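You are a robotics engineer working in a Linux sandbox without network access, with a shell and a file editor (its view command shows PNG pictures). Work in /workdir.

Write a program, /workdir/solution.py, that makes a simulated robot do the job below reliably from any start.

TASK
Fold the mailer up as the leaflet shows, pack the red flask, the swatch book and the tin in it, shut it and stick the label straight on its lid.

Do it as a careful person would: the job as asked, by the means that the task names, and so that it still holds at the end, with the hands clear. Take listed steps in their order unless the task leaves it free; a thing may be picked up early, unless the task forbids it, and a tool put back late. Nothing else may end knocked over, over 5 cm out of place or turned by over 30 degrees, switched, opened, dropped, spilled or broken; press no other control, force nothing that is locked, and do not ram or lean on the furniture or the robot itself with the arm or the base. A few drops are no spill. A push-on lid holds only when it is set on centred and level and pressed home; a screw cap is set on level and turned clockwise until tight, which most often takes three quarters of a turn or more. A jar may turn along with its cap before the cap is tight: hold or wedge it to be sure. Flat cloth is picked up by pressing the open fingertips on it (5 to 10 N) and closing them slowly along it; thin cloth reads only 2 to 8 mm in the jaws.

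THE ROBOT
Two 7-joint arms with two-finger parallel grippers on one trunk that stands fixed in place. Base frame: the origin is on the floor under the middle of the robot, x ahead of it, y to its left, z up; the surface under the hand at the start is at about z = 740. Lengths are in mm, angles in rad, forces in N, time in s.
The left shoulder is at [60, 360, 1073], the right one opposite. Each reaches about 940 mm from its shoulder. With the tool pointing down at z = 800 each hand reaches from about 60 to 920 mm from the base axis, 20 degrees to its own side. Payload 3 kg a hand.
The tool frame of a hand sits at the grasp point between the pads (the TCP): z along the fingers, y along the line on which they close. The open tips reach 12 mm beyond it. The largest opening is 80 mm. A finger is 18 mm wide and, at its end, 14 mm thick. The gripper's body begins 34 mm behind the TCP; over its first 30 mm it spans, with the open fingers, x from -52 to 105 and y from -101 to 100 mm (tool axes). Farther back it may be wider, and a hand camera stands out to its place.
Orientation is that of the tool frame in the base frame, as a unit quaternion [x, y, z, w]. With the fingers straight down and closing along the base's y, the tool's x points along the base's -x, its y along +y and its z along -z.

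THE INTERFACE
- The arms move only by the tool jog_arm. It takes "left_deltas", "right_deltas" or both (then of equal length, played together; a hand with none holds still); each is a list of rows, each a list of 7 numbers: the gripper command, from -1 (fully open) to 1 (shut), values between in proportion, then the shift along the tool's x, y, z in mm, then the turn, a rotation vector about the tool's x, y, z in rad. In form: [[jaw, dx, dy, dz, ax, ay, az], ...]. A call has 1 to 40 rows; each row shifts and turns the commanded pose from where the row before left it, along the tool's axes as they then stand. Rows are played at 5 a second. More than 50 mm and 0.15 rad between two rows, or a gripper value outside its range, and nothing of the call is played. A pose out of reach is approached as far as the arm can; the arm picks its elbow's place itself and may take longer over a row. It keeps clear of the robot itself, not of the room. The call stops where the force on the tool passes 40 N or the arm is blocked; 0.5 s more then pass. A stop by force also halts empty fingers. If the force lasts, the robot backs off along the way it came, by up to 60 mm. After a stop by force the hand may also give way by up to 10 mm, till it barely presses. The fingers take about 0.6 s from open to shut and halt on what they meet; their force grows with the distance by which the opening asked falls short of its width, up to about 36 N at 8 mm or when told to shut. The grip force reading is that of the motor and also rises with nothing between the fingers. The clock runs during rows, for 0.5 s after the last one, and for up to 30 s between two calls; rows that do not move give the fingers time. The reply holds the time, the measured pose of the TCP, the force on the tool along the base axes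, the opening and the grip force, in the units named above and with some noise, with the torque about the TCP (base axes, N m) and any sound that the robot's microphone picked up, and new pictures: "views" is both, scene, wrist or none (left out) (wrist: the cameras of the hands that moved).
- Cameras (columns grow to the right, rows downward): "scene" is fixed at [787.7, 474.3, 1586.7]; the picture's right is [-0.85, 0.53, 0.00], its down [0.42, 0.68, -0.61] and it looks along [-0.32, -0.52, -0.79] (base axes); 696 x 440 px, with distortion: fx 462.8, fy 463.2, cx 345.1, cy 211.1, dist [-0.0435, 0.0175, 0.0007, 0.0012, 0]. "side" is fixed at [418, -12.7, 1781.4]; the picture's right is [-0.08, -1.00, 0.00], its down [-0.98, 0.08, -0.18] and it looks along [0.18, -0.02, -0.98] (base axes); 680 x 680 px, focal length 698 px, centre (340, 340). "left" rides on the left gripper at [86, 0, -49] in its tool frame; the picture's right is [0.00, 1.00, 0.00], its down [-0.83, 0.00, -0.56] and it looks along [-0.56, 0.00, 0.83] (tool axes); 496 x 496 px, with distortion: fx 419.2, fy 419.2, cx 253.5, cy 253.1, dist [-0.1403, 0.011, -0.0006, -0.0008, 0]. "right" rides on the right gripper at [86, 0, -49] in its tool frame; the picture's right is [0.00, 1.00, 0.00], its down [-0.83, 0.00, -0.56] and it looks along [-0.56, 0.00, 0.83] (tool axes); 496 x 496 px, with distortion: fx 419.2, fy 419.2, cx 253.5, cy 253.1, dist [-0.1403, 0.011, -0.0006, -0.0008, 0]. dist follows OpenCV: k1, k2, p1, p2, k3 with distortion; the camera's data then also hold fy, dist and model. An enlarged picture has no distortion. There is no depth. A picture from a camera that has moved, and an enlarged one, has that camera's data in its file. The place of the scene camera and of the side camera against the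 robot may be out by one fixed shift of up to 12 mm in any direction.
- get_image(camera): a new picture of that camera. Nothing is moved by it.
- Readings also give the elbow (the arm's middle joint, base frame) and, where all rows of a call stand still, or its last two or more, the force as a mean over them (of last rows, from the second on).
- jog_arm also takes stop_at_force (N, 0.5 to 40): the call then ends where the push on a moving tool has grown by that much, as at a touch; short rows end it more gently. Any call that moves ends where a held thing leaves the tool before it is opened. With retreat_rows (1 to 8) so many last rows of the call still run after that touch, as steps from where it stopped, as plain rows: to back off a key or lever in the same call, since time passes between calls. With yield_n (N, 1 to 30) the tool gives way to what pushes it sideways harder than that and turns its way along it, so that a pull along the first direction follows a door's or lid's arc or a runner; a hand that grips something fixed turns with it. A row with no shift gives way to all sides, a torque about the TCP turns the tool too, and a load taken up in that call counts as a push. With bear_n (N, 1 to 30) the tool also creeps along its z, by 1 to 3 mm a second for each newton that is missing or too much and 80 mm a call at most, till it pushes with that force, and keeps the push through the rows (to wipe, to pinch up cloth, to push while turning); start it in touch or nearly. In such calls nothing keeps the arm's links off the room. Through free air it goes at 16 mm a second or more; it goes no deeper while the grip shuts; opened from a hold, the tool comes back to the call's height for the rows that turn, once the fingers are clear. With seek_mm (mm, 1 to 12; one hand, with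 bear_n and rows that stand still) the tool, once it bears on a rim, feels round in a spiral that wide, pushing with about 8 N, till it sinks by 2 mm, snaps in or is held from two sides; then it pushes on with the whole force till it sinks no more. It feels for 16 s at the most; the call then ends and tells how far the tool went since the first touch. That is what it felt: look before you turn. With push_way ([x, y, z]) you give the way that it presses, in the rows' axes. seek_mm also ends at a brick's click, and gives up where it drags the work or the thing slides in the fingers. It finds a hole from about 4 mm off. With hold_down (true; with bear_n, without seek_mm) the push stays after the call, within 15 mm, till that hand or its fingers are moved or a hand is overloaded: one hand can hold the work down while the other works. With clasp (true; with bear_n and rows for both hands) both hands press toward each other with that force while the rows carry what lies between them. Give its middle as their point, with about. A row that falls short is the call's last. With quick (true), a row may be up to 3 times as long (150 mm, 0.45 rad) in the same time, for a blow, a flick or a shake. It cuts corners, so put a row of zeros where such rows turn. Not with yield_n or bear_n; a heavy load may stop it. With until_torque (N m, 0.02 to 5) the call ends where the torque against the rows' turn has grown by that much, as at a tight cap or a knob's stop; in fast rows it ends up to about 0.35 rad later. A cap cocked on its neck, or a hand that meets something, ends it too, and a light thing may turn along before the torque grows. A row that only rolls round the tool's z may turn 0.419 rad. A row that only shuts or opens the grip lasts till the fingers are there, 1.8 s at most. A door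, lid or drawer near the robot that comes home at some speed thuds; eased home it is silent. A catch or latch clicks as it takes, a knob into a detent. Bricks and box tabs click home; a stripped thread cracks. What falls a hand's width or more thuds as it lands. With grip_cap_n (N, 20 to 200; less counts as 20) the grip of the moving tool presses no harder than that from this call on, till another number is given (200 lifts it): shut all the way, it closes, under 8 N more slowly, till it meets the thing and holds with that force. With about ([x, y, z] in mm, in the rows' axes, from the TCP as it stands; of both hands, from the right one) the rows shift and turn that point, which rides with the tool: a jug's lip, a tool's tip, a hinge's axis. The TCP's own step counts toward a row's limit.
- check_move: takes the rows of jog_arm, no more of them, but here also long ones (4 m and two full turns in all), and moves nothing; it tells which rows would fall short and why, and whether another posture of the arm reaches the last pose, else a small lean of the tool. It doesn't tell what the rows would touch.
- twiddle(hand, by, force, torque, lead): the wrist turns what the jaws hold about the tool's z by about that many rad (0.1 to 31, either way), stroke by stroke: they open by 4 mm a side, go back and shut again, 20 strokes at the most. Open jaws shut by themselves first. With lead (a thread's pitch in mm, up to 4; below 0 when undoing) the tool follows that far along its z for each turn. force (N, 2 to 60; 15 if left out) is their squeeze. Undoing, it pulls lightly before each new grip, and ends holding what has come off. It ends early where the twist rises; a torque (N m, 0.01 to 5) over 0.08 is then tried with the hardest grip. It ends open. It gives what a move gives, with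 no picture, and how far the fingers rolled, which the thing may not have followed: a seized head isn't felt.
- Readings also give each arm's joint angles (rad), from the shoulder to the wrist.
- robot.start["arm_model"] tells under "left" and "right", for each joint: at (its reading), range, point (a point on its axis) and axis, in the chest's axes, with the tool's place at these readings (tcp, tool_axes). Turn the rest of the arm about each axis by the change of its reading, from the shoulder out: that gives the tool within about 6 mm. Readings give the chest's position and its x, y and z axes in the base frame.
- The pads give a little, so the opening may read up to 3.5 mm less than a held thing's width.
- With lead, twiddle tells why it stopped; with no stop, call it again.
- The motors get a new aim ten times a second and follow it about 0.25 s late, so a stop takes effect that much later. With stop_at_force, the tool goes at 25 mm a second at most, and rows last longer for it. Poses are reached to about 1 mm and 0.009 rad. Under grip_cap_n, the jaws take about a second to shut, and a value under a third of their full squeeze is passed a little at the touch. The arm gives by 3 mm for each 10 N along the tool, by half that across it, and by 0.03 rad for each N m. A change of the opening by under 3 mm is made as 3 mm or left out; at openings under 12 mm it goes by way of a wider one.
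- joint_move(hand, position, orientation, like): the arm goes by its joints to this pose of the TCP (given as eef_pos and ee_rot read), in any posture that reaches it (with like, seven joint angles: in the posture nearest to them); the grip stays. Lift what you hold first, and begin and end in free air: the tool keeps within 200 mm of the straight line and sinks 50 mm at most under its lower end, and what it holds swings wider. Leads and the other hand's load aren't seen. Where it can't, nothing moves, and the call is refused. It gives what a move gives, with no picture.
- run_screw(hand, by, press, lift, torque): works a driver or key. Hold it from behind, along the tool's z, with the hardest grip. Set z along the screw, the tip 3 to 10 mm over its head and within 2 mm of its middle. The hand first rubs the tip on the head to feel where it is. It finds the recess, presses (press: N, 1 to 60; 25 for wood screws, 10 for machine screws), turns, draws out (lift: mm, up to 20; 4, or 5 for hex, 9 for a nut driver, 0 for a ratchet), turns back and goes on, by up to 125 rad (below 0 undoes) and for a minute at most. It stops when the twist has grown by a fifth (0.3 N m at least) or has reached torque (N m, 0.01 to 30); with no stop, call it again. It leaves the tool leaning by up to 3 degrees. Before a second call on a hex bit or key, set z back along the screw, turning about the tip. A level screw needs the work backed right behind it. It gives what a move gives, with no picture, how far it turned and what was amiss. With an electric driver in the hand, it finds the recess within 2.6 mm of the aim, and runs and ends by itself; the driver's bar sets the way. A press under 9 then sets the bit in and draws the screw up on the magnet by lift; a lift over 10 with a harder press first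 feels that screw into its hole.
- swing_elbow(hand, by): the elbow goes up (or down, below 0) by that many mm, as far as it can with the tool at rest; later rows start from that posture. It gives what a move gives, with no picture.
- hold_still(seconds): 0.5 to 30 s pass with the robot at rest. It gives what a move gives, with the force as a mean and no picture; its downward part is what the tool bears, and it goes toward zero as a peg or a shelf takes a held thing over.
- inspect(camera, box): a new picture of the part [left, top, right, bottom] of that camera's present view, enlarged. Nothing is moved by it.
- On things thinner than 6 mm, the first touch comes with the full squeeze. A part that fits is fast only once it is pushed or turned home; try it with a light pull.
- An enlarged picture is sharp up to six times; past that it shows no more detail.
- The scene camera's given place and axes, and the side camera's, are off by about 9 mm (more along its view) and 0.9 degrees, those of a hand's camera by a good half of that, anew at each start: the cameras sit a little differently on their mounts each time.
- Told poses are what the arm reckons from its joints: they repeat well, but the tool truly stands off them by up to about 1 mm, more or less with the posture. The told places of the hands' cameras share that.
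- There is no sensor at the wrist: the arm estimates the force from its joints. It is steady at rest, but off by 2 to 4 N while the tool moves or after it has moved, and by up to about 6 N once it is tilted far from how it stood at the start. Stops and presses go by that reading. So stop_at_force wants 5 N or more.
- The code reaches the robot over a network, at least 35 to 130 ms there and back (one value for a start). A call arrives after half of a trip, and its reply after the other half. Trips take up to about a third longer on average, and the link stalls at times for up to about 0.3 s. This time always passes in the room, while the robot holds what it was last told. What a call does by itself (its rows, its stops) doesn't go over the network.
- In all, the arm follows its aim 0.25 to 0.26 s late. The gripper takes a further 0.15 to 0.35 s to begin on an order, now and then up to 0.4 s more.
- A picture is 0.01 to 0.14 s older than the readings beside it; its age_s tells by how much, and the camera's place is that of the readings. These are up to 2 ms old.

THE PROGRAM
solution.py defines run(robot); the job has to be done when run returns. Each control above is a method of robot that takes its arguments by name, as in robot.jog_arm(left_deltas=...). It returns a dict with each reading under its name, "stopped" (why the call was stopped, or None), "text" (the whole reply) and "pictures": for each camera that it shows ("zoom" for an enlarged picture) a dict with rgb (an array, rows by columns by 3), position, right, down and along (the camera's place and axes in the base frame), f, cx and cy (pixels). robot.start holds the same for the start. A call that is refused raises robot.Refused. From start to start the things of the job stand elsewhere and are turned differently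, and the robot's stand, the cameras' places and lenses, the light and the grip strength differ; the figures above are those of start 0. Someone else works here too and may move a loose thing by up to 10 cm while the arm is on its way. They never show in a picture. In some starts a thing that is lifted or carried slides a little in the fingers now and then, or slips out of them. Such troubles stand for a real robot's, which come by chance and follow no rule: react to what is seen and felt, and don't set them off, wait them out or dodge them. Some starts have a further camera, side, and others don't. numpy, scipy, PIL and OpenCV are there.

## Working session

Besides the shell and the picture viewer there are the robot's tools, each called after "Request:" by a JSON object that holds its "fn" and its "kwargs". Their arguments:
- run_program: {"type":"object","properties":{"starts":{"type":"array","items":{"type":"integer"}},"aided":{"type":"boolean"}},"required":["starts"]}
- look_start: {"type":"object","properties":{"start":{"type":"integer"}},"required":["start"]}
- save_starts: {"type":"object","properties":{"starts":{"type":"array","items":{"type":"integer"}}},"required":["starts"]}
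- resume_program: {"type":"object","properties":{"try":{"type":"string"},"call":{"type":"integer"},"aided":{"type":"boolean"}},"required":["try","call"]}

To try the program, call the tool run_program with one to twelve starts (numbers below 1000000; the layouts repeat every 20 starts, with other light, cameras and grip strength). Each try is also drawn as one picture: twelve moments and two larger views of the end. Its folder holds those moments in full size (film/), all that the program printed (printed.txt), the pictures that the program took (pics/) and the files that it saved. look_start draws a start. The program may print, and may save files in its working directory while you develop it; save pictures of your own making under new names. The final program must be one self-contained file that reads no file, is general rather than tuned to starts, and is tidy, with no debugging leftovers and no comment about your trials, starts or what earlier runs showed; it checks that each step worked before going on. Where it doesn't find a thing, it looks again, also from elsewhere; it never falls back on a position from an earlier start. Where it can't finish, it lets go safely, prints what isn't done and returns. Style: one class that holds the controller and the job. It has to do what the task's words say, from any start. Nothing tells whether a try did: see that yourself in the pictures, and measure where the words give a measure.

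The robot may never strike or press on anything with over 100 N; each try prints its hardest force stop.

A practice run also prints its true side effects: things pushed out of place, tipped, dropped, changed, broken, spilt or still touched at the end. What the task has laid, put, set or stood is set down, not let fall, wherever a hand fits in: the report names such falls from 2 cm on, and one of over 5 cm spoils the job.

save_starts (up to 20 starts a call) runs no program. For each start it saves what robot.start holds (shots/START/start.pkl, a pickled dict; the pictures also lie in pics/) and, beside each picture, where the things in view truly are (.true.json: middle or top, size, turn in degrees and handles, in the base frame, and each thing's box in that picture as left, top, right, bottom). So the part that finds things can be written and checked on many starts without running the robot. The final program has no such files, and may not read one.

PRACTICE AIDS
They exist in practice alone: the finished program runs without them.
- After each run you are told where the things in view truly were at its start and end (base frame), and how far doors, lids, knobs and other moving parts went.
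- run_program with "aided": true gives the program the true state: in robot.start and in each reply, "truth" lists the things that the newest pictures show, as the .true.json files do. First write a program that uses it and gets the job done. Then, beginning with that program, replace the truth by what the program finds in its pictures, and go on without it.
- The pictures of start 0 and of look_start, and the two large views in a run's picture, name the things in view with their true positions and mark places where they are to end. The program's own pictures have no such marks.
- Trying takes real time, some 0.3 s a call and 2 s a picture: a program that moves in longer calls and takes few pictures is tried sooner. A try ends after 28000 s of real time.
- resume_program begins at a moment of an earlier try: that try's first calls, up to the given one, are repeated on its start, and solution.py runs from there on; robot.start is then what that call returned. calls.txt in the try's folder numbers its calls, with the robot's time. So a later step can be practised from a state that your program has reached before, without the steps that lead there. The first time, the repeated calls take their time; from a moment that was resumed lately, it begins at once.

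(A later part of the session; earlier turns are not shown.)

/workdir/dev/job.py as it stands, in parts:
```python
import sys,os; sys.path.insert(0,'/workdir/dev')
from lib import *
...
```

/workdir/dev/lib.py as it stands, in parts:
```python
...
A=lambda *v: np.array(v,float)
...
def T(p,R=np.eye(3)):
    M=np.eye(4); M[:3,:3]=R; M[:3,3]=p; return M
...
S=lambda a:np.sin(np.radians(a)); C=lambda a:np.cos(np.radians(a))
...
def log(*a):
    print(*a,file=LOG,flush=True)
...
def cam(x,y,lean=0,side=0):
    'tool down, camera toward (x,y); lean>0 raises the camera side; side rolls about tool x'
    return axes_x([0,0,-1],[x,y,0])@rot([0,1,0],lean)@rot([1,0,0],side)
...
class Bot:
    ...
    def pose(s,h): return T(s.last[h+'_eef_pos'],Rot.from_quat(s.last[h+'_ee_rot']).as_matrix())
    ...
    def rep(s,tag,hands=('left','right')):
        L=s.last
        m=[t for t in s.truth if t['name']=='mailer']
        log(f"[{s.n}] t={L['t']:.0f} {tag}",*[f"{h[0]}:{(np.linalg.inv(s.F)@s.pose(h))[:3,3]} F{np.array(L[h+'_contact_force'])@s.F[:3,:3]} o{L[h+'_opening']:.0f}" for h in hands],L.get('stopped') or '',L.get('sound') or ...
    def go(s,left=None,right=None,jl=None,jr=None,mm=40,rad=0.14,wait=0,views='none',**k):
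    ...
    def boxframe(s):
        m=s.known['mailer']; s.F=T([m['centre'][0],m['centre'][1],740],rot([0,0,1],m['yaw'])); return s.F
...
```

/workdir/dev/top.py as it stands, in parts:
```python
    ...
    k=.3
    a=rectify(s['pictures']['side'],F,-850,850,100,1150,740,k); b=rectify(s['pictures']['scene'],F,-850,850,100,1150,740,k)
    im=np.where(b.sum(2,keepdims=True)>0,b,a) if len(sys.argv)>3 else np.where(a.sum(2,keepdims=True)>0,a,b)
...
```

View /workdir/tmp/a.png

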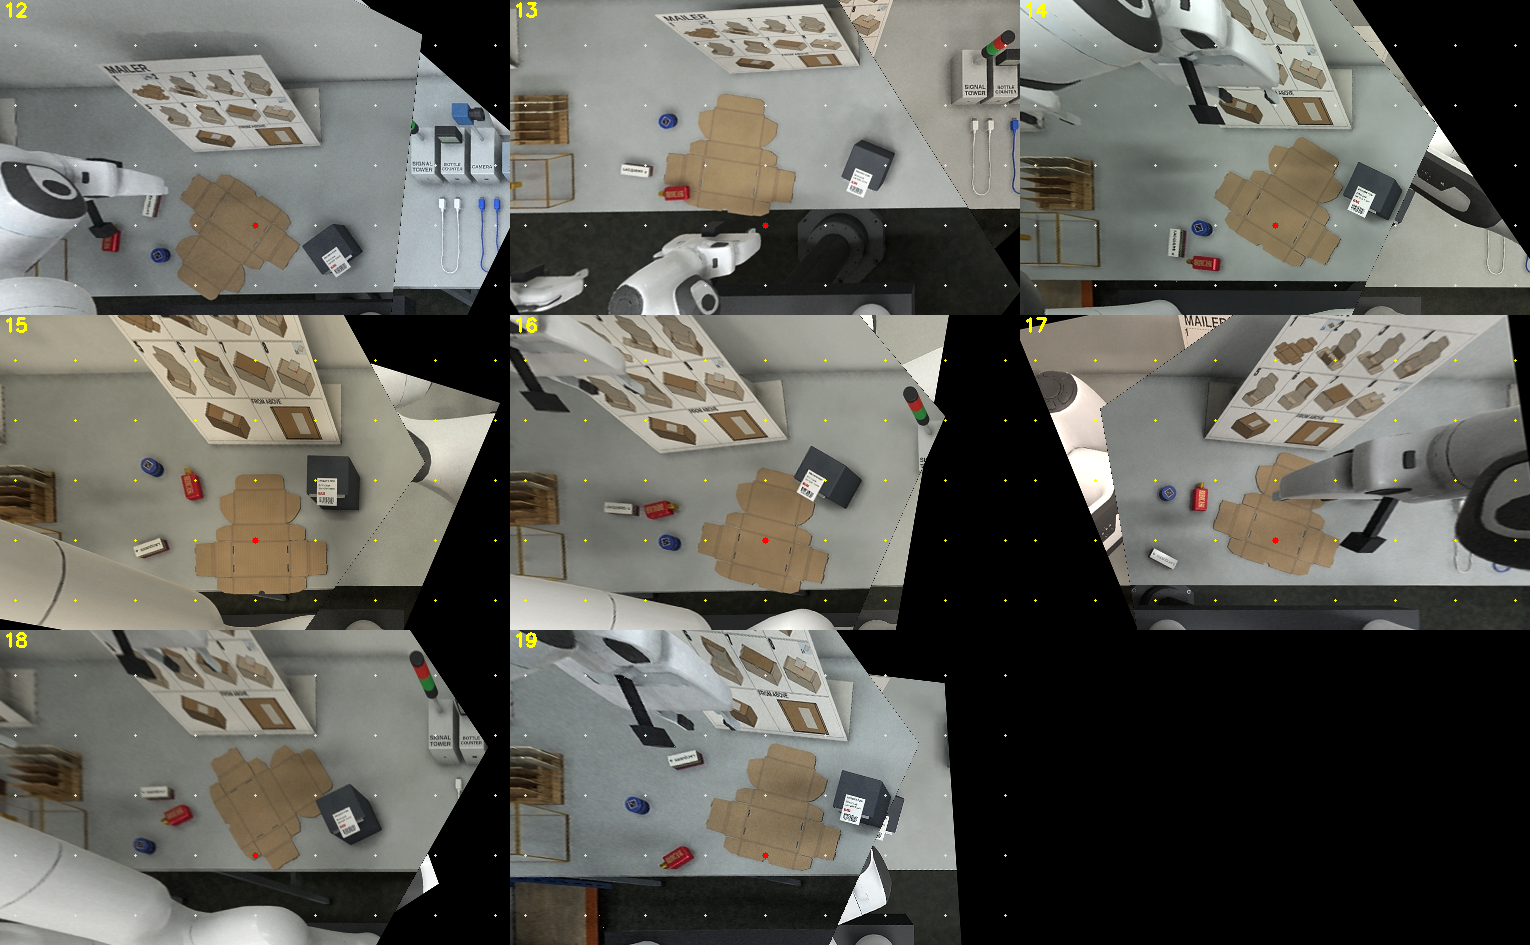

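```bash
cd /workdir; cat runs/055*/solution.py | head -40; cat > solution.py <<'E'
import sys,os; sys.path.insert(0,'/workdir/dev')
from job import *
def look(target,yaw,off,dist):
    R=cam(C(yaw),S(yaw),off-34.26)
    return T(np.asarray(target)-R@(A(86,0,-49)+dist*A(-.563,0,.8265)),R)
def rows(cur,path):
    out=[]
    for p in path:
        out.append([-1.0,*map(float,cur[:3,:3].T@(p[:3,3]-cur[:3,3])),*map(float,Rot.from_matrix(cur[:3,:3].T@p[:3,:3]).as_rotvec())]); cur=p
    return out
@job
def run(b):
    b.strict=False
    P={}
    def keep(r,n):
        for h,p in r['pictures'].items(): P[n+h[0]]=dict(p,pose=b.pose(h) if h in b.cmd else None,hands={g:b.pose(g) for g in b.cmd},truth=b.truth)
    HL=look((500,290,740),180,20,600); HR=look((500,-290,740),180,20,600)
    keep(b.go(left=HL,right=HR,views='wrist',wait=1),'s'); b.rep('survey')
    F=b.boxframe(); c=(F@A(0,70,0,1))[:3]
    PL=T((400,480,1130),cam(-1,0)); PR=T((400,-480,1130),cam(-1,0))
    keep(b.go(left=look(c,105,18,440),right=PR,views='wrist',wait=1),'a'); b.rep('a')
    b.go(left=look(c,180,18,440)); keep(b.go(left=look(c,265,18,440),views='wrist',wait=1),'b'); b.rep('b')
    keep(b.go(left=[look(c+A(0,200,0),180,18,440),PL],right=[PR,look(c,265,18,440)],views='wrist',wait=1),'c'); b.rep('c')
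    b.go(right=look(c,180,18,440)); keep(b.go(right=look(c,125,18,440),views='wrist',wait=1),'d'); b.rep('d')
    b.go(right=PR)
    pickle.dump(P,open('views.pkl','wb'))
    B=b.B
    for w,hd,side in (('right','left',1),('left','right',-1)):
        W=B((28,-165,13),cam(side,0)); Hh=B((28,46,10),cam(0,1,-30))
        def path(h,p):
            return [T(p[:3,3]+A(0,0,200),cam(0,-1) if p[1,0]<0.5 else cam(-1,0)),p]
        r=b.r.check_move(**{w+'_deltas':rows(b.cmd[w],path(w,W)),hd+'_deltas':rows(b.cmd[hd],path(hd,Hh))})
        log(w,{k:v for k,v in r.items() if k not in('truth',)})
E
```

```text
import sys,os; sys.path.insert(0,'/workdir/dev')
from job import *
@job
def run(b):
    b.boxframe(); B=b.B
    RL=cam(-1,0,-20)
    b.go(left=B((-55,0,120),RL),right=b.fin(1,(224,0,150)),jl=0)
    b.go(left=B((-55,0,24),RL),mm=15); b.go(left=B((-55,0,10),RL),mm=2,wait=2); b.rep('hold')
    b.side(1,0)
    b.strict=False
    R=cam(0,-1); V='both'
    b.go(right=[(B((89.5,0,31),R),0)],mm=2,wait=7,views=V); b.rep('pinch')
    b.go(right=[(B((89,0,31),R),14)],mm=2,wait=5,views=V); b.rep('14')
    for zz in (25,22,19,16):
        b.go(right=[(B((89,0,zz),R),14)],mm=2,wait=2,views=V); b.rep(f'z{zz}',['right'])
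    b.go(right=[(B((89.5,0,16),R),0)],mm=2,wait=5,views=V); b.rep('pinch')
    b.go(right=[(B((89.5,0,30),R),0)],mm=4,wait=3)
    b.go(right=[(B((89.5,0,30),R),30)],mm=4,wait=3); b.rep('open')
    b.go(right=[(B((89.5,0,100),R),30)],mm=10,wait=3,views=V); b.rep('up')
```

Request:
{"fn": "run_program", "kwargs": {"starts": [0,1,2,3,4,5,6,7,8,9], "aided": true}}

```text
start 0: the program ran to its end; ended at 27 s after 10 calls; force stops 0; side effects: none; picture: runs/084_start0/film.png
truly, at the start (base frame, mm): mailer middle [556.0, -63.0, 742.0], turned -123.0 degrees; red flask middle [471.0, 275.0, 749.0], turned 169.0 degrees; mailer inside top [560.0, -66.0, 743.0], turned -123.0 degrees; swatch book middle [657.0, 255.0, 748.0], turned 120.0 degrees; tin middle [552.0, 272.0, 749.0], turned 171.0 degrees; label middle [671.0, -326.0, 815.0], turned -122.0 degrees; mailer right back ear middle [564.0, -205.0, 742.0], turned to -0.0 degrees (shut 90.0, open 0.0); mailer right wall top middle [474.0, -191.0, 742.0], turned to -0.0 degrees (shut 90.0, open 0.0); mailer right inner wall middle [458.0, -217.0, 742.0], turned to 0.0 degrees (shut 90.0, open 0.0); mailer right outer wall middle [491.0, -165.0, 742.0], turned to 0.0 degrees (shut 90.0, open 0.0); mailer right lid wing middle [642.0, -240.0, 742.0], turned to 0.0 degrees (shut 90.0, open 0.0); mailer left front ear middle [549.0, 78.0, 742.0], turned to -0.0 degrees (shut 90.0, open 0.0); label feeder middle [709.0, -350.0, 777.0], turned -122.0 degrees; mailer right front ear middle [425.0, -115.0, 742.0], turned to -0.0 degrees (shut 90.0, open 0.0); mailer back wall middle [627.0, -109.0, 742.0], turned to -0.1 degrees (shut 90.0, open 0.0); mailer lid middle [696.0, -153.0,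 742.0], turned to 0.0 degrees (shut 90.0, open 0.0)
truly, at the end (base frame, mm): mailer middle [556.0, -63.0, 742.0], turned -123.0 degrees; red flask middle [471.0, 275.0, 749.0], turned 169.0 degrees; mailer inside top [560.0, -66.0, 743.0], turned -123.0 degrees; swatch book middle [657.0, 255.0, 748.0], turned 120.0 degrees; tin middle [552.0, 272.0, 749.0], turned 171.0 degrees; label middle [671.0, -326.0, 815.0], turned -122.0 degrees; case cover middle [513.0, 650.0, 788.0], turned -90.0 degrees
truly, parts that move: mailer right back ear turns from 90 (shut) to 0 (open) degrees: -0 at the start, -0 to -0 on the way, -0 at the end; mailer right wall top turns from 90 (shut) to 0 (open) degrees: -0 at the start, -0 to -0 on the way, -0 at the end; mailer right inner wall turns from 90 (shut) to 0 (open) degrees: 0 at the start, 0 to 0 on the way, 0 at the end; mailer right outer wall turns from 90 (shut) to 0 (open) degrees: 0 at the start, 0 to 0 on the way, 0 at the end; mailer right lid wing turns from 90 (shut) to 0 (open) degrees: 0 at the start, 0 to 0 on the way, 0 at the end; mailer left front ear turns from 90 (shut) to 0 (open) degrees: -0 at the start, -0 to -0 on the way, -0 at the end; mailer right front ear turns from 90 (shut) to 0 (open) degrees: -0 at the start, -0 to -0 on the way, -0 at the end; mailer back wall turns from 90 (shut) to 0 (open) degrees: -0.1 at the start, -0.1 to -0.1 on the way, -0.1 at the end

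start 1: the program ran to its end; ended at 20 s after 10 calls; force stops 0; side effects: none; picture: runs/084_start1/film.png
truly, at the start (base frame, mm): mailer middle [401.0, -75.0, 742.0], turned -49.0 degrees; red flask middle [381.0, 247.0, 749.0], turned -84.0 degrees; mailer inside top [404.0, -73.0, 743.0], turned -49.0 degrees; swatch book middle [419.0, 427.0, 748.0], turned -93.0 degrees; tin middle [575.0, 234.0, 749.0], turned 34.0 degrees; label middle [436.0, -345.0, 815.0], turned -89.0 degrees; mailer right back ear middle [539.0, -107.0, 742.0], turned to -0.0 degrees (shut 90.0, open 0.0); mailer right lid wing middle [595.0, -41.0, 741.0], turned to 0.0 degrees (shut 90.0, open 0.0); mailer right inner wall middle [522.0, -212.0, 742.0], turned to 0.0 degrees (shut 90.0, open 0.0); mailer right wall top middle [502.0, -189.0, 742.0], turned to -0.0 degrees (shut 90.0, open 0.0); mailer leaflet middle [797.0, 32.0, 873.0], turned -94.0 degrees; mailer right outer wall middle [481.0, -166.0, 742.0], turned to 0.0 degrees (shut 90.0, open 0.0); mailer left lid wing middle [460.0, 112.0, 741.0], turned to 0.0 degrees (shut 90.0, open 0.0); mailer tuck flap middle [586.0, 87.0, 741.0], turned to 0.0 degrees (shut 90.0, open 0.0); mailer back wall middle [465.0, -20.0, 742.0], turned to -0.1 degrees (shut 90.0, open 0.0); mailer lid middle [527.0, 35.0, 741.0], turned to 0.0 degrees (shut 90.0, open 0.0)
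truly, at the end (base frame, mm): mailer middle [401.0, -75.0, 742.0], turned -49.0 degrees; red flask middle [381.0, 247.0, 749.0], turned -84.0 degrees; mailer inside top [404.0, -73.0, 743.0], turned -49.0 degrees; swatch book middle [419.0, 427.0, 748.0], turned -93.0 degrees; tin middle [575.0, 234.0, 749.0], turned 34.0 degrees; label middle [436.0, -345.0, 815.0], turned -89.0 degrees; mailer front wall middle [338.0, -130.0, 742.0], turned to -0.0 degrees (shut 90.0, open 0.0); mailer left front ear middle [264.0, -44.0, 742.0], turned to -0.0 degrees (shut 90.0, open 0.0); mailer left outer wall middle [322.0, 16.0, 742.0], turned to 0.0 degrees (shut 90.0, open 0.0); mailer right front ear middle [415.0, -216.0, 742.0], turned to -0.0 degrees (shut 90.0, open 0.0); mailer back wall middle [465.0, -20.0, 742.0], turned to -0.1 degrees (shut 90.0, open 0.0); mailer right outer wall middle [481.0, -166.0, 742.0], turned to 0.0 degrees (shut 90.0, open 0.0); mailer left wall top middle [301.0, 39.0, 742.0], turned to -0.0 degrees (shut 90.0, open 0.0); mailer left back ear middle [388.0, 66.0, 742.0], turned to -0.0 degrees (shut 90.0, open 0.0); mailer right wall top middle [502.0, -189.0, 742.0], turned to -0.0 degrees (shut 90.0, open 0.0); mailer left inner wall middle [281.0, 62.0, 742.0], turned to 0.0 degrees (shut 90.0, open 0.0)
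truly, parts that move: mailer right back ear turns from 90 (shut) to 0 (open) degrees: -0 at the start, -0 to -0 on the way, -0 at the end; mailer right lid wing turns from 90 (shut) to 0 (open) degrees: 0 at the start, 0 to 0 on the way, 0 at the end; mailer right inner wall turns from 90 (shut) to 0 (open) degrees: 0 at the start, 0 to 0 on the way, 0 at the end; mailer right wall top turns from 90 (shut) to 0 (open) degrees: -0 at the start, -0 to -0 on the way, -0 at the end; mailer right outer wall turns from 90 (shut) to 0 (open) degrees: 0 at the start, 0 to 0 on the way, 0 at the end; mailer left lid wing turns from 90 (shut) to 0 (open) degrees: 0 at the start, 0 to 0 on the way, 0 at the end; mailer tuck flap turns from 90 (shut) to 0 (open) degrees: 0 at the start, 0 to 0 on the way, 0 at the end; mailer back wall turns from 90 (shut) to 0 (open) degrees: -0.1 at the start, -0.1 to -0.1 on the way, -0.1 at the end

start 2: the program ran to its end; ended at 25 s after 10 calls; force stops 0; side effects: none; picture: runs/084_start2/film.png
truly, at the start (base frame, mm): mailer middle [415.0, -63.0, 742.0], turned -100.0 degrees; red flask middle [492.0, 134.0, 752.0], turned 63.0 degrees; mailer inside top [419.0, -63.0, 743.0], turned -100.0 degrees; swatch book middle [478.0, 263.0, 748.0], turned -120.0 degrees; tin middle [306.0, 137.0, 749.0], turned 10.0 degrees; label middle [554.0, -430.0, 815.0], turned -94.0 degrees; mailer right lid wing middle [563.0, -191.0, 741.0], turned to 0.0 degrees (shut 90.0, open 0.0); mailer right back ear middle [477.0, -190.0, 741.0], turned to 0.0 degrees (shut 90.0, open 0.0); mailer lid middle [579.0, -91.0, 741.0], turned to -0.0 degrees (shut 90.0, open 0.0); mailer back wall middle [498.0, -77.0,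 741.0], turned to 0.0 degrees (shut 90.0, open 0.0); mailer right outer wall middle [395.0, -182.0, 742.0], turned to -0.0 degrees (shut 90.0, open 0.0); mailer right wall top middle [389.0, -213.0, 742.0], turned to -0.0 degrees (shut 90.0, open 0.0); mailer right inner wall middle [384.0, -242.0, 742.0], turned to -0.0 degrees (shut 90.0, open 0.0); mailer tuck flap middle [656.0, -104.0, 741.0], turned to -0.0 degrees (shut 90.0, open 0.0); label feeder middle [599.0, -433.0, 777.0], turned -94.0 degrees; mailer leaflet middle [791.0, -18.0, 873.0], turned -94.0 degrees
truly, at the end (base frame, mm): mailer middle [415.0, -63.0, 742.0], turned -100.0 degrees; red flask middle [492.0, 134.0, 752.0], turned 63.0 degrees; mailer inside top [419.0, -63.0, 743.0], turned -100.0 degrees; swatch book middle [478.0, 263.0, 748.0], turned -120.0 degrees; tin middle [306.0, 137.0, 749.0], turned 10.0 degrees; label middle [554.0, -430.0, 815.0], turned -94.0 degrees; case cover middle [363.0, 600.0, 788.0], turned -90.0 degrees; short divider middle [490.0, 600.0, 768.0], turned -90.0 degrees; short divider middle [520.0, 600.0, 768.0], turned -90.0 degrees; label feeder middle [599.0, -433.0, 777.0], turned -94.0 degrees; short divider middle [550.0, 600.0, 768.0], turned -90.0 degrees; long divider middle [580.0, 600.0, 768.0], turned -90.0 degrees; long divider middle [610.0, 600.0, 768.0], turned -90.0 degrees
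truly, parts that move: mailer right lid wing turns from 90 (shut) to 0 (open) degrees: 0 at the start, 0 to 0 on the way, 0 at the end; mailer right back ear turns from 90 (shut) to 0 (open) degrees: 0 at the start, 0 to 0 on the way, 0 at the end; mailer lid turns from 90 (shut) to 0 (open) degrees: -0 at the start, -0 to -0 on the way, -0 at the end; mailer back wall turns from 90 (shut) to 0 (open) degrees: 0 at the start, 0 to 0 on the way, 0 at the end; mailer right outer wall turns from 90 (shut) to 0 (open) degrees: -0 at the start, -0 to -0 on the way, -0 at the end; mailer right wall top turns from 90 (shut) to 0 (open) degrees: -0 at the start, -0 to -0 on the way, -0 at the end; mailer right inner wall turns from 90 (shut) to 0 (open) degrees: -0 at the start, -0 to -0 on the way, -0 at the end; mailer tuck flap turns from 90 (shut) to 0 (open) degrees: -0 at the start, -0 to -0 on the way, -0 at the end

start 3: the program ran to its end; ended at 23 s after 10 calls; force stops 2, the hardest at 64 N; side effects: none; picture: runs/084_start3/film.png
truly, at the start (base frame, mm): mailer middle [446.0, -42.0, 742.0], turned -106.0 degrees; red flask middle [393.0, 159.0, 749.0], turned 132.0 degrees; mailer inside top [450.0, -43.0, 743.0], turned -106.0 degrees; swatch book middle [437.0, 349.0, 748.0], turned 164.0 degrees; tin middle [550.0, 257.0, 749.0], turned -60.0 degrees; label middle [455.0, -382.0, 815.0], turned -53.0 degrees; mailer right lid wing middle [579.0, -186.0, 742.0], turned to 0.0 degrees (shut 90.0, open 0.0); mailer leaflet middle [829.0, -165.0, 873.0], turned -97.0 degrees; mailer tuck flap middle [682.0, -109.0, 741.0], turned to -0.0 degrees (shut 90.0, open 0.0); mailer lid middle [606.0, -87.0, 742.0], turned to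 0.0 degrees (shut 90.0, open 0.0); mailer right back ear middle [494.0, -175.0, 742.0], turned to -0.0 degrees (shut 90.0, open 0.0); label feeder middle [491.0, -355.0, 777.0], turned -53.0 degrees; mailer back wall middle [527.0, -65.0, 742.0], turned to -0.1 degrees (shut 90.0, open 0.0); mailer left inner wall middle [496.0, 133.0, 742.0], turned to 0.0 degrees (shut 90.0, open 0.0); mailer right outer wall middle [413.0, -158.0, 742.0], turned to 0.0 degrees (shut 90.0, open 0.0); mailer right wall top middle [404.0, -188.0, 742.0], turned to -0.0 degrees (shut 90.0, open 0.0)
truly, at the end (base frame, mm): mailer middle [446.0, -42.0, 742.0], turned -106.0 degrees; red flask middle [393.0, 159.0, 749.0], turned 132.0 degrees; mailer inside top [450.0, -43.0, 743.0], turned -106.0 degrees; swatch book middle [437.0, 349.0, 748.0], turned 164.0 degrees; tin middle [550.0, 257.0, 749.0], turned -60.0 degrees; label middle [455.0, -382.0, 815.0], turned -53.0 degrees; mailer left front ear middle [398.0, 91.0, 742.0], turned to -0.0 degrees (shut 90.0, open 0.0); mailer front wall middle [365.0, -19.0, 742.0], turned to -0.0 degrees (shut 90.0, open 0.0); mailer left outer wall middle [479.0, 75.0, 742.0], turned to 0.0 degrees (shut 90.0, open 0.0); mailer left wall top middle [488.0, 104.0, 742.0], turned to -0.0 degrees (shut 90.0, open 0.0); mailer left inner wall middle [496.0, 133.0, 742.0], turned to 0.0 degrees (shut 90.0, open 0.0); mailer right front ear middle [335.0, -129.0, 742.0], turned to -0.0 degrees (shut 90.0, open 0.0); mailer left back ear middle [557.0, 46.0, 742.0], turned to -0.0 degrees (shut 90.0, open 0.0); mailer back wall middle [527.0, -65.0, 742.0], turned to -0.1 degrees (shut 90.0, open 0.0); mailer right outer wall middle [413.0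, -158.0, 742.0], turned to 0.0 degrees (shut 90.0, open 0.0); label feeder middle [491.0, -355.0, 777.0], turned -53.0 degrees
truly, parts that move: mailer right lid wing turns from 90 (shut) to 0 (open) degrees: 0 at the start, 0 to 0 on the way, 0 at the end; mailer tuck flap turns from 90 (shut) to 0 (open) degrees: -0 at the start, -0 to -0 on the way, -0 at the end; mailer lid turns from 90 (shut) to 0 (open) degrees: 0 at the start, 0 to 0 on the way, 0 at the end; mailer right back ear turns from 90 (shut) to 0 (open) degrees: -0 at the start, -0 to -0 on the way, -0 at the end; mailer back wall turns from 90 (shut) to 0 (open) degrees: -0.1 at the start, -0.1 to -0.1 on the way, -0.1 at the end; mailer left inner wall turns from 90 (shut) to 0 (open) degrees: 0 at the start, 0 to 0 on the way, 0 at the end; mailer right outer wall turns from 90 (shut) to 0 (open) degrees: 0 at the start, 0 to 0 on the way, 0 at the end; mailer right wall top turns from 90 (shut) to 0 (open) degrees: -0 at the start, -0 to -0 on the way, -0 at the end

start 4: the program ran to its end; ended at 26 s after 10 calls; force stops 0; side effects: none; picture: runs/084_start4/film.png
truly, at the start (base frame, mm): mailer middle [432.0, -154.0, 742.0], turned -79.0 degrees; red flask middle [437.0, 214.0, 749.0], turned -77.0 degrees; mailer inside top [436.0, -153.0, 743.0], turned -79.0 degrees; swatch book middle [513.0, 75.0, 748.0], turned 156.0 degrees; tin middle [394.0, 128.0, 749.0], turned 77.0 degrees; label middle [509.0, -448.0, 815.0], turned -61.0 degrees; label feeder middle [548.0, -426.0, 777.0], turned -61.0 degrees; mailer right inner wall middle [467.0, -332.0, 742.0], turned to 0.0 degrees (shut 90.0, open 0.0); mailer right wall top middle [461.0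, -303.0, 742.0], turned to -0.0 degrees (shut 90.0, open 0.0); mailer left lid wing middle [576.0, -21.0, 742.0], turned to 0.0 degrees (shut 90.0, open 0.0); mailer right outer wall middle [455.0, -272.0, 742.0], turned to 0.0 degrees (shut 90.0, open 0.0); mailer right back ear middle [535.0, -250.0, 742.0], turned to -0.0 degrees (shut 90.0, open 0.0); mailer leaflet middle [838.0, -93.0, 873.0], turned -91.0 degrees; mailer left back ear middle [491.0, -25.0, 742.0], turned to -0.0 degrees (shut 90.0, open 0.0); mailer right front ear middle [373.0, -282.0, 742.0], turned to -0.0 degrees (shut 90.0, open 0.0); mailer right lid wing middle [616.0, -221.0, 742.0], turned to 0.0 degrees (shut 90.0, open 0.0)
truly, at the end (base frame, mm): mailer middle [432.0, -154.0, 742.0], turned -79.0 degrees; red flask middle [437.0, 214.0, 749.0], turned -77.0 degrees; mailer inside top [436.0, -153.0, 743.0], turned -79.0 degrees; swatch book middle [513.0, 75.0, 748.0], turned 156.0 degrees; tin middle [394.0, 128.0, 749.0], turned 77.0 degrees; label middle [509.0, -448.0, 815.0], turned -61.0 degrees; case cover middle [413.0, 600.0, 788.0], turned -90.0 degrees; label feeder middle [548.0, -426.0, 777.0], turned -61.0 degrees; short divider middle [540.0, 600.0, 768.0], turned -90.0 degrees; short divider middle [570.0, 600.0, 768.0], turned -90.0 degrees; mailer right inner wall middle [467.0, -332.0, 742.0], turned to 0.0 degrees (shut 90.0, open 0.0); mailer right wall top middle [461.0, -303.0, 742.0], turned to -0.0 degrees (shut 90.0, open 0.0); short divider middle [600.0, 600.0, 768.0], turned -90.0 degrees; mailer right front ear middle [373.0, -282.0, 742.0], turned to -0.0 degrees (shut 90.0, open 0.0); mailer right outer wall middle [455.0, -272.0, 742.0], turned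 to 0.0 degrees (shut 90.0, open 0.0); long divider middle [630.0, 600.0, 768.0], turned -90.0 degrees
truly, parts that move: mailer right inner wall turns from 90 (shut) to 0 (open) degrees: 0 at the start, 0 to 0 on the way, 0 at the end; mailer right wall top turns from 90 (shut) to 0 (open) degrees: -0 at the start, -0 to -0 on the way, -0 at the end; mailer left lid wing turns from 90 (shut) to 0 (open) degrees: 0 at the start, 0 to 0 on the way, 0 at the end; mailer right outer wall turns from 90 (shut) to 0 (open) degrees: 0 at the start, 0 to 0 on the way, 0 at the end; mailer right back ear turns from 90 (shut) to 0 (open) degrees: -0 at the start, -0 to -0 on the way, -0 at the end; mailer left back ear turns from 90 (shut) to 0 (open) degrees: -0 at the start, -0 to -0 on the way, -0 at the end; mailer right front ear turns from 90 (shut) to 0 (open) degrees: -0 at the start, -0 to -0 on the way, -0 at the end; mailer right lid wing turns from 90 (shut) to 0 (open) degrees: 0 at the start, 0 to 0 on the way, 0 at the end

start 5: the program ran to its end; ended at 24 s after 10 calls; force stops 2, the hardest at 52 N; side effects: none; picture: runs/084_start5/film.png
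truly, at the start (base frame, mm): mailer middle [343.0, -25.0, 742.0], turned -86.0 degrees; red flask middle [476.0, 262.0, 749.0], turned -54.0 degrees; mailer inside top [347.0, -25.0, 743.0], turned -86.0 degrees; swatch book middle [535.0, 368.0, 748.0], turned 62.0 degrees; tin middle [277.0, 300.0, 749.0], turned -40.0 degrees; label middle [510.0, -332.0, 815.0], turned -77.0 degrees; mailer leaflet middle [756.0, -2.0, 873.0], turned -96.0 degrees; mailer tuck flap middle [587.0, -7.0, 741.0], turned to -0.0 degrees (shut 90.0, open 0.0); mailer right lid wing middle [517.0, -115.0, 742.0], turned to 0.0 degrees (shut 90.0, open 0.0); label feeder middle [554.0, -321.0, 777.0], turned -77.0 degrees; mailer lid middle [509.0, -13.0, 742.0], turned to 0.0 degrees (shut 90.0, open 0.0); mailer right back ear middle [433.0, -133.0, 742.0], turned to -0.0 degrees (shut 90.0, open 0.0); mailer back wall middle [427.0, -19.0, 742.0], turned to -0.1 degrees (shut 90.0, open 0.0); mailer left lid wing middle [503.0, 89.0, 742.0], turned to 0.0 degrees (shut 90.0, open 0.0); long divider middle [560.0, 700.0, 768.0], turned -90.0 degrees; long divider middle [530.0, 700.0, 768.0], turned -90.0 degrees
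truly, at the end (base frame, mm): mailer middle [343.0, -25.0, 742.0], turned -86.0 degrees; red flask middle [476.0, 262.0, 749.0], turned -54.0 degrees; mailer inside top [347.0, -25.0, 743.0], turned -86.0 degrees; swatch book middle [535.0, 368.0, 748.0], turned 62.0 degrees; tin middle [277.0, 300.0, 749.0], turned -40.0 degrees; label middle [510.0, -332.0, 815.0], turned -77.0 degrees; mailer left front ear middle [252.0, 83.0, 742.0], turned to -0.0 degrees (shut 90.0, open 0.0); mailer left inner wall middle [330.0, 157.0, 742.0], turned to 0.0 degrees (shut 90.0, open 0.0); mailer left wall top middle [332.0, 126.0, 742.0], turned to -0.0 degrees (shut 90.0, open 0.0); mailer left outer wall middle [334.0, 96.0, 742.0], turned to 0.0 degrees (shut 90.0, open 0.0); mailer front wall middle [259.0, -31.0, 742.0], turned to -0.0 degrees (shut 90.0, open 0.0); mailer left back ear middle [417.0, 95.0, 742.0], turned to -0.0 degrees (shut 90.0, open 0.0); mailer back wall middle [427.0, -19.0, 742.0], turned to -0.1 degrees (shut 90.0, open 0.0); mailer right front ear middle [269.0, -145.0, 742.0], turned to -0.0 degrees (shut 90.0, open 0.0); mailer left lid wing middle [503.0, 89.0, 742.0], turned to 0.0 degrees (shut 90.0, open 0.0); label feeder middle [554.0, -321.0, 777.0], turned -77.0 degrees
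truly, parts that move: mailer tuck flap turns from 90 (shut) to 0 (open) degrees: -0 at the start, -0 to -0 on the way, -0 at the end; mailer right lid wing turns from 90 (shut) to 0 (open) degrees: 0 at the start, 0 to 0 on the way, 0 at the end; mailer lid turns from 90 (shut) to 0 (open) degrees: 0 at the start, 0 to 0 on the way, 0 at the end; mailer right back ear turns from 90 (shut) to 0 (open) degrees: -0 at the start, -0 to -0 on the way, -0 at the end; mailer back wall turns from 90 (shut) to 0 (open) degrees: -0.1 at the start, -0.1 to -0.1 on the way, -0.1 at the end; mailer left lid wing turns from 90 (shut) to 0 (open) degrees: 0 at the start, 0 to 0 on the way, 0 at the end; mailer right front ear turns from 90 (shut) to 0 (open) degrees: -0 at the start, -0 to -0 on the way, -0 at the end; mailer right inner wall turns from 90 (shut) to 0 (open) degrees: 0 at the start, 0 to 0 on the way, 0 at the end

start 6: the program ran to its end; ended at 18 s after 10 calls; force stops 0; side effects: none; picture: runs/084_start6/film.png
truly, at the start (base frame, mm): mailer middle [372.0, -3.0, 741.0], turned -82.0 degrees; red flask middle [372.0, 249.0, 749.0], turned 68.0 degrees; mailer inside top [376.0, -3.0, 743.0], turned -82.0 degrees; swatch book middle [538.0, 309.0, 748.0], turned 114.0 degrees; tin middle [430.0, 347.0, 749.0], turned 151.0 degrees; label middle [320.0, -363.0, 815.0], turned -101.0 degrees; mailer right back ear middle [469.0, -106.0, 741.0], turned to 0.0 degrees (shut 90.0, open 0.0); mailer right lid wing middle [552.0, -81.0, 741.0], turned to 0.0 degrees (shut 90.0, open 0.0); mailer back wall middle [455.0, 8.0, 741.0], turned to -0.0 degrees (shut 90.0, open 0.0); mailer right outer wall middle [388.0, -123.0,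 741.0], turned to -0.0 degrees (shut 90.0, open 0.0); mailer lid middle [537.0, 20.0, 741.0], turned to -0.0 degrees (shut 90.0, open 0.0); mailer right wall top middle [393.0, -154.0, 741.0], turned to 0.0 degrees (shut 90.0, open 0.0); mailer right inner wall middle [397.0, -184.0, 741.0], turned to 0.0 degrees (shut 90.0, open 0.0); mailer tuck flap middle [615.0, 30.0, 741.0], turned to -0.0 degrees (shut 90.0, open 0.0); mailer right front ear middle [306.0, -128.0, 741.0], turned to -0.0 degrees (shut 90.0, open 0.0); mailer left lid wing middle [524.0, 121.0, 741.0], turned to 0.0 degrees (shut 90.0, open 0.0)
truly, at the end (base frame, mm): mailer middle [372.0, -3.0, 741.0], turned -82.0 degrees; red flask middle [372.0, 249.0, 749.0], turned 68.0 degrees; mailer inside top [376.0, -3.0, 743.0], turned -82.0 degrees; swatch book middle [538.0, 309.0, 748.0], turned 114.0 degrees; tin middle [430.0, 347.0, 749.0], turned 151.0 degrees; label middle [320.0, -363.0, 815.0], turned -101.0 degrees; mailer right front ear middle [306.0, -128.0, 741.0], turned to -0.0 degrees (shut 90.0, open 0.0); mailer right outer wall middle [388.0, -123.0, 741.0], turned to -0.0 degrees (shut 90.0, open 0.0); mailer right wall top middle [393.0, -154.0, 741.0], turned to 0.0 degrees (shut 90.0, open 0.0); mailer front wall middle [289.0, -15.0, 741.0], turned to 0.0 degrees (shut 90.0, open 0.0); mailer right inner wall middle [397.0, -184.0, 741.0], turned to 0.0 degrees (shut 90.0, open 0.0); mailer right back ear middle [469.0, -106.0, 741.0], turned to 0.0 degrees (shut 90.0, open 0.0); mailer back wall middle [455.0, 8.0, 741.0], turned to -0.0 degrees (shut 90.0, open 0.0); mailer left front ear middle [274.0, 99.0, 741.0], turned to -0.0 degrees (shut 90.0, open 0.0);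 mailer left outer wall middle [355.0, 117.0, 741.0], turned to -0.0 degrees (shut 90.0, open 0.0); mailer right lid wing middle [552.0, -81.0, 741.0], turned to 0.0 degrees (shut 90.0, open 0.0)
truly, parts that move: mailer right back ear turns from 90 (shut) to 0 (open) degrees: 0 at the start, 0 to 0 on the way, 0 at the end; mailer right lid wing turns from 90 (shut) to 0 (open) degrees: 0 at the start, 0 to 0 on the way, 0 at the end; mailer back wall turns from 90 (shut) to 0 (open) degrees: -0 at the start, -0 to -0 on the way, -0 at the end; mailer right outer wall turns from 90 (shut) to 0 (open) degrees: -0 at the start, -0 to -0 on the way, -0 at the end; mailer lid turns from 90 (shut) to 0 (open) degrees: -0 at the start, -0 to -0 on the way, -0 at the end; mailer right wall top turns from 90 (shut) to 0 (open) degrees: 0 at the start, 0 to 0 on the way, 0 at the end; mailer right inner wall turns from 90 (shut) to 0 (open) degrees: 0 at the start, 0 to 0 on the way, 0 at the end; mailer tuck flap turns from 90 (shut) to 0 (open) degrees: -0 at the start, -0 to -0 on the way, -0 at the end

start 7: the program ran to its end; ended at 20 s after 10 calls; force stops 2, the hardest at 41 N; side effects: none; picture: runs/084_start7/film.png
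truly, at the start (base frame, mm): mailer middle [386.0, 8.0, 742.0], turned 150.0 degrees; red flask middle [307.0, 224.0, 749.0], turned -104.0 degrees; mailer inside top [384.0, 5.0, 743.0], turned 150.0 degrees; swatch book middle [574.0, 287.0, 748.0], turned -22.0 degrees; tin middle [411.0, 366.0, 749.0], turned -27.0 degrees; label middle [461.0, -338.0, 815.0], turned -77.0 degrees; mailer left inner wall middle [544.0, -83.0, 742.0], turned to 0.0 degrees (shut 90.0, open 0.0); mailer left wall top middle [518.0, -67.0, 742.0], turned to -0.0 degrees (shut 90.0, open 0.0); mailer right front ear middle [328.0, 137.0, 742.0], turned to -0.0 degrees (shut 90.0, open 0.0); mailer left outer wall middle [491.0, -52.0, 742.0], turned to -0.0 degrees (shut 90.0, open 0.0); mailer front wall middle [428.0, 81.0, 742.0], turned to -0.0 degrees (shut 90.0, open 0.0); mailer left back ear middle [445.0, -121.0, 742.0], turned to -0.0 degrees (shut 90.0, open 0.0); mailer left front ear middle [527.0, 23.0, 742.0], turned to -0.0 degrees (shut 90.0, open 0.0); mailer leaflet middle [808.0, 24.0, 873.0], turned -88.0 degrees; label feeder middle [505.0, -328.0, 777.0], turned -77.0 degrees; mailer left lid wing middle [391.0, -188.0, 742.0], turned to -0.0 degrees (shut 90.0, open 0.0)
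truly, at the end (base frame, mm): mailer middle [386.0, 8.0, 742.0], turned 150.0 degrees; red flask middle [307.0, 224.0, 749.0], turned -104.0 degrees; mailer inside top [384.0, 5.0, 743.0], turned 150.0 degrees; swatch book middle [574.0, 287.0, 748.0], turned -22.0 degrees; tin middle [411.0, 366.0, 749.0], turned -27.0 degrees; label middle [461.0, -338.0, 815.0], turned -77.0 degrees; mailer right inner wall middle [228.0, 99.0, 742.0], turned to -0.0 degrees (shut 90.0, open 0.0); mailer right wall top middle [255.0, 84.0, 742.0], turned to -0.0 degrees (shut 90.0, open 0.0); mailer right outer wall middle [281.0, 69.0, 742.0], turned to -0.0 degrees (shut 90.0, open 0.0); mailer right back ear middle [246.0, -6.0, 742.0], turned to -0.0 degrees (shut 90.0, open 0.0); mailer right front ear middle [328.0, 137.0, 742.0], turned to -0.0 degrees (shut 90.0, open 0.0); mailer right lid wing middle [214.0, -86.0, 742.0], turned to 0.0 degrees (shut 90.0, open 0.0); mailer back wall middle [344.0, -65.0, 742.0], turned to -0.1 degrees (shut 90.0, open 0.0); label feeder middle [505.0, -328.0, 777.0], turned -77.0 degrees; mailer front wall middle [428.0, 81.0, 742.0], turned to -0.0 degrees (shut 90.0, open 0.0); mailer lid middle [303.0, -136.0, 742.0], turned to 0.0 degrees (shut 90.0, open 0.0)
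truly, parts that move: mailer left inner wall turns from 90 (shut) to 0 (open) degrees: 0 at the start, 0 to 0 on the way, 0 at the end; mailer left wall top turns from 90 (shut) to 0 (open) degrees: -0 at the start, -0 to -0 on the way, -0 at the end; mailer right front ear turns from 90 (shut) to 0 (open) degrees: -0 at the start, -0 to -0 on the way, -0 at the end; mailer left outer wall turns from 90 (shut) to 0 (open) degrees: -0 at the start, -0 to -0 on the way, -0 at the end; mailer front wall turns from 90 (shut) to 0 (open) degrees: -0 at the start, -0 to -0 on the way, -0 at the end; mailer left back ear turns from 90 (shut) to 0 (open) degrees: -0 at the start, -0 to -0 on the way, -0 at the end; mailer left front ear turns from 90 (shut) to 0 (open) degrees: -0 at the start, -0 to -0 on the way, -0 at the end; mailer left lid wing turns from 90 (shut) to 0 (open) degrees: -0 at the start, -0 to -0 on the way, -0 at the end

start 8: the program ran to its end; ended at 24 s after 10 calls; force stops 1, the hardest at 50 N; side effects: none; picture: runs/084_start8/film.png
truly, at the start (base frame, mm): mailer middle [395.0, -37.0, 742.0], turned -104.0 degrees; red flask middle [326.0, 192.0, 749.0], turned -82.0 degrees; mailer inside top [399.0, -38.0, 743.0], turned -104.0 degrees; swatch book middle [539.0, 206.0, 748.0], turned -167.0 degrees; tin middle [553.0, 74.0, 749.0], turned -110.0 degrees; label middle [421.0, -436.0, 815.0], turned -97.0 degrees; mailer right lid wing middle [533.0, -176.0, 742.0], turned to 0.0 degrees (shut 90.0, open 0.0); mailer right back ear middle [448.0, -168.0, 742.0], turned to -0.0 degrees (shut 90.0, open 0.0); mailer left inner wall middle [438.0, 140.0, 742.0], turned to 0.0 degrees (shut 90.0, open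 0.0); mailer left wall top middle [431.0, 111.0, 742.0], turned to -0.0 degrees (shut 90.0, open 0.0); mailer lid middle [556.0, -76.0, 742.0], turned to 0.0 degrees (shut 90.0, open 0.0); mailer right wall top middle [358.0, -184.0, 742.0], turned to -0.0 degrees (shut 90.0, open 0.0); mailer tuck flap middle [633.0, -95.0, 741.0], turned to -0.0 degrees (shut 90.0, open 0.0); mailer right inner wall middle [351.0, -213.0, 742.0], turned to 0.0 degrees (shut 90.0, open 0.0); mailer right outer wall middle [366.0, -154.0, 742.0], turned to 0.0 degrees (shut 90.0, open 0.0); mailer left outer wall middle [424.0, 81.0, 742.0], turned to 0.0 degrees (shut 90.0, open 0.0)
truly, at the end (base frame, mm): mailer middle [395.0, -37.0, 742.0], turned -104.0 degrees; red flask middle [326.0, 192.0, 749.0], turned -82.0 degrees; mailer inside top [399.0, -38.0, 743.0], turned -104.0 degrees; swatch book middle [539.0, 206.0, 748.0], turned -167.0 degrees; tin middle [553.0, 74.0, 749.0], turned -110.0 degrees; label middle [421.0, -436.0, 815.0], turned -97.0 degrees; mailer left front ear middle [342.0, 95.0, 742.0], turned to -0.0 degrees (shut 90.0, open 0.0); mailer left inner wall middle [438.0, 140.0, 742.0], turned to 0.0 degrees (shut 90.0, open 0.0); mailer left wall top middle [431.0, 111.0, 742.0], turned to -0.0 degrees (shut 90.0, open 0.0); mailer left outer wall middle [424.0, 81.0, 742.0], turned to 0.0 degrees (shut 90.0, open 0.0); mailer front wall middle [313.0, -17.0, 742.0], turned to -0.0 degrees (shut 90.0, open 0.0); label feeder middle [466.0, -442.0, 777.0], turned -97.0 degrees; mailer left back ear middle [503.0, 55.0, 742.0], turned to -0.0 degrees (shut 90.0, open 0.0); mailer right front ear middle [287.0, -128.0, 742.0], turned to -0.0 degrees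 (shut 90.0, open 0.0); mailer back wall middle [477.0, -57.0, 742.0], turned to -0.1 degrees (shut 90.0, open 0.0); mailer right outer wall middle [366.0, -154.0, 742.0], turned to 0.0 degrees (shut 90.0, open 0.0)
truly, parts that move: mailer right lid wing turns from 90 (shut) to 0 (open) degrees: 0 at the start, 0 to 0 on the way, 0 at the end; mailer right back ear turns from 90 (shut) to 0 (open) degrees: -0 at the start, -0 to -0 on the way, -0 at the end; mailer left inner wall turns from 90 (shut) to 0 (open) degrees: 0 at the start, 0 to 0 on the way, 0 at the end; mailer left wall top turns from 90 (shut) to 0 (open) degrees: -0 at the start, -0 to -0 on the way, -0 at the end; mailer lid turns from 90 (shut) to 0 (open) degrees: 0 at the start, 0 to 0 on the way, 0 at the end; mailer right wall top turns from 90 (shut) to 0 (open) degrees: -0 at the start, -0 to -0 on the way, -0 at the end; mailer tuck flap turns from 90 (shut) to 0 (open) degrees: -0 at the start, -0 to -0 on the way, -0 at the end; mailer right inner wall turns from 90 (shut) to 0 (open) degrees: 0 at the start, 0 to 0 on the way, 0 at the end

start 9: the program ran to its end; ended at 25 s after 10 calls; force stops 2, the hardest at 57 N; side effects: none; picture: runs/084_start9/film.png
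truly, at the start (base frame, mm): mailer middle [481.0, 54.0, 741.0], turned -94.0 degrees; red flask middle [348.0, 179.0, 749.0], turned 140.0 degrees; mailer inside top [485.0, 53.0, 743.0], turned -94.0 degrees; swatch book middle [406.0, 342.0, 748.0], turned 98.0 degrees; tin middle [611.0, 352.0, 749.0], turned -1.0 degrees; label middle [544.0, -384.0, 815.0], turned -53.0 degrees; mailer left inner wall middle [494.0, 235.0, 741.0], turned to 0.0 degrees (shut 90.0, open 0.0); mailer left wall top middle [492.0, 205.0, 741.0], turned to 0.0 degrees (shut 90.0, open 0.0); mailer left front ear middle [407.0, 174.0, 741.0], turned to -0.0 degrees (shut 90.0, open 0.0); mailer right front ear middle [390.0, -54.0, 741.0], turned to -0.0 degrees (shut 90.0, open 0.0); mailer right outer wall middle [472.0, -67.0, 741.0], turned to -0.0 degrees (shut 90.0, open 0.0); mailer left outer wall middle [490.0, 174.0, 741.0], turned to -0.0 degrees (shut 90.0, open 0.0); mailer right wall top middle [469.0, -98.0, 741.0], turned to 0.0 degrees (shut 90.0, open 0.0); mailer right inner wall middle [467.0, -128.0, 741.0], turned to 0.0 degrees (shut 90.0, open 0.0); mailer front wall middle [397.0, 60.0, 741.0], turned to 0.0 degrees (shut 90.0, open 0.0); mailer right back ear middle [555.0, -67.0, 741.0], turned to 0.0 degrees (shut 90.0, open 0.0)
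truly, at the end (base frame, mm): mailer middle [481.0, 54.0, 741.0], turned -94.0 degrees; red flask middle [348.0, 179.0, 749.0], turned 140.0 degrees; mailer inside top [485.0, 53.0, 743.0], turned -94.0 degrees; swatch book middle [406.0, 342.0, 748.0], turned 98.0 degrees; tin middle [611.0, 352.0, 749.0], turned -1.0 degrees; label middle [544.0, -384.0, 815.0], turned -53.0 degrees; mailer left front ear middle [407.0, 174.0, 741.0], turned to -0.0 degrees (shut 90.0, open 0.0); mailer left inner wall middle [494.0, 235.0, 741.0], turned to 0.0 degrees (shut 90.0, open 0.0); mailer left wall top middle [492.0, 205.0, 741.0], turned to 0.0 degrees (shut 90.0, open 0.0); mailer left outer wall middle [490.0, 174.0, 741.0], turned to -0.0 degrees (shut 90.0, open 0.0); mailer front wall middle [397.0, 60.0, 741.0], turned to 0.0 degrees (shut 90.0, open 0.0); mailer left back ear middle [572.0, 162.0, 741.0], turned to 0.0 degrees (shut 90.0, open 0.0); mailer right front ear middle [390.0, -54.0, 741.0], turned to -0.0 degrees (shut 90.0, open 0.0); mailer back wall middle [565.0, 47.0, 741.0], turned to -0.0 degrees (shut 90.0, open 0.0); label feeder middle [580.0, -357.0, 777.0], turned -53.0 degrees; mailer right outer wall middle [472.0, -67.0, 741.0], turned to -0.0 degrees (shut 90.0, open 0.0)
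truly, parts that move: mailer left inner wall turns from 90 (shut) to 0 (open) degrees: 0 at the start, 0 to 0 on the way, 0 at the end; mailer left wall top turns from 90 (shut) to 0 (open) degrees: 0 at the start, 0 to 0 on the way, 0 at the end; mailer left front ear turns from 90 (shut) to 0 (open) degrees: -0 at the start, -0 to -0 on the way, -0 at the end; mailer right front ear turns from 90 (shut) to 0 (open) degrees: -0 at the start, -0 to -0 on the way, -0 at the end; mailer right outer wall turns from 90 (shut) to 0 (open) degrees: -0 at the start, -0 to -0 on the way, -0 at the end; mailer left outer wall turns from 90 (shut) to 0 (open) degrees: -0 at the start, -0 to -0 on the way, -0 at the end; mailer right wall top turns from 90 (shut) to 0 (open) degrees: 0 at the start, 0 to 0 on the way, 0 at the end; mailer right inner wall turns from 90 (shut) to 0 (open) degrees: 0 at the start, 0 to 0 on the way, 0 at the end
```

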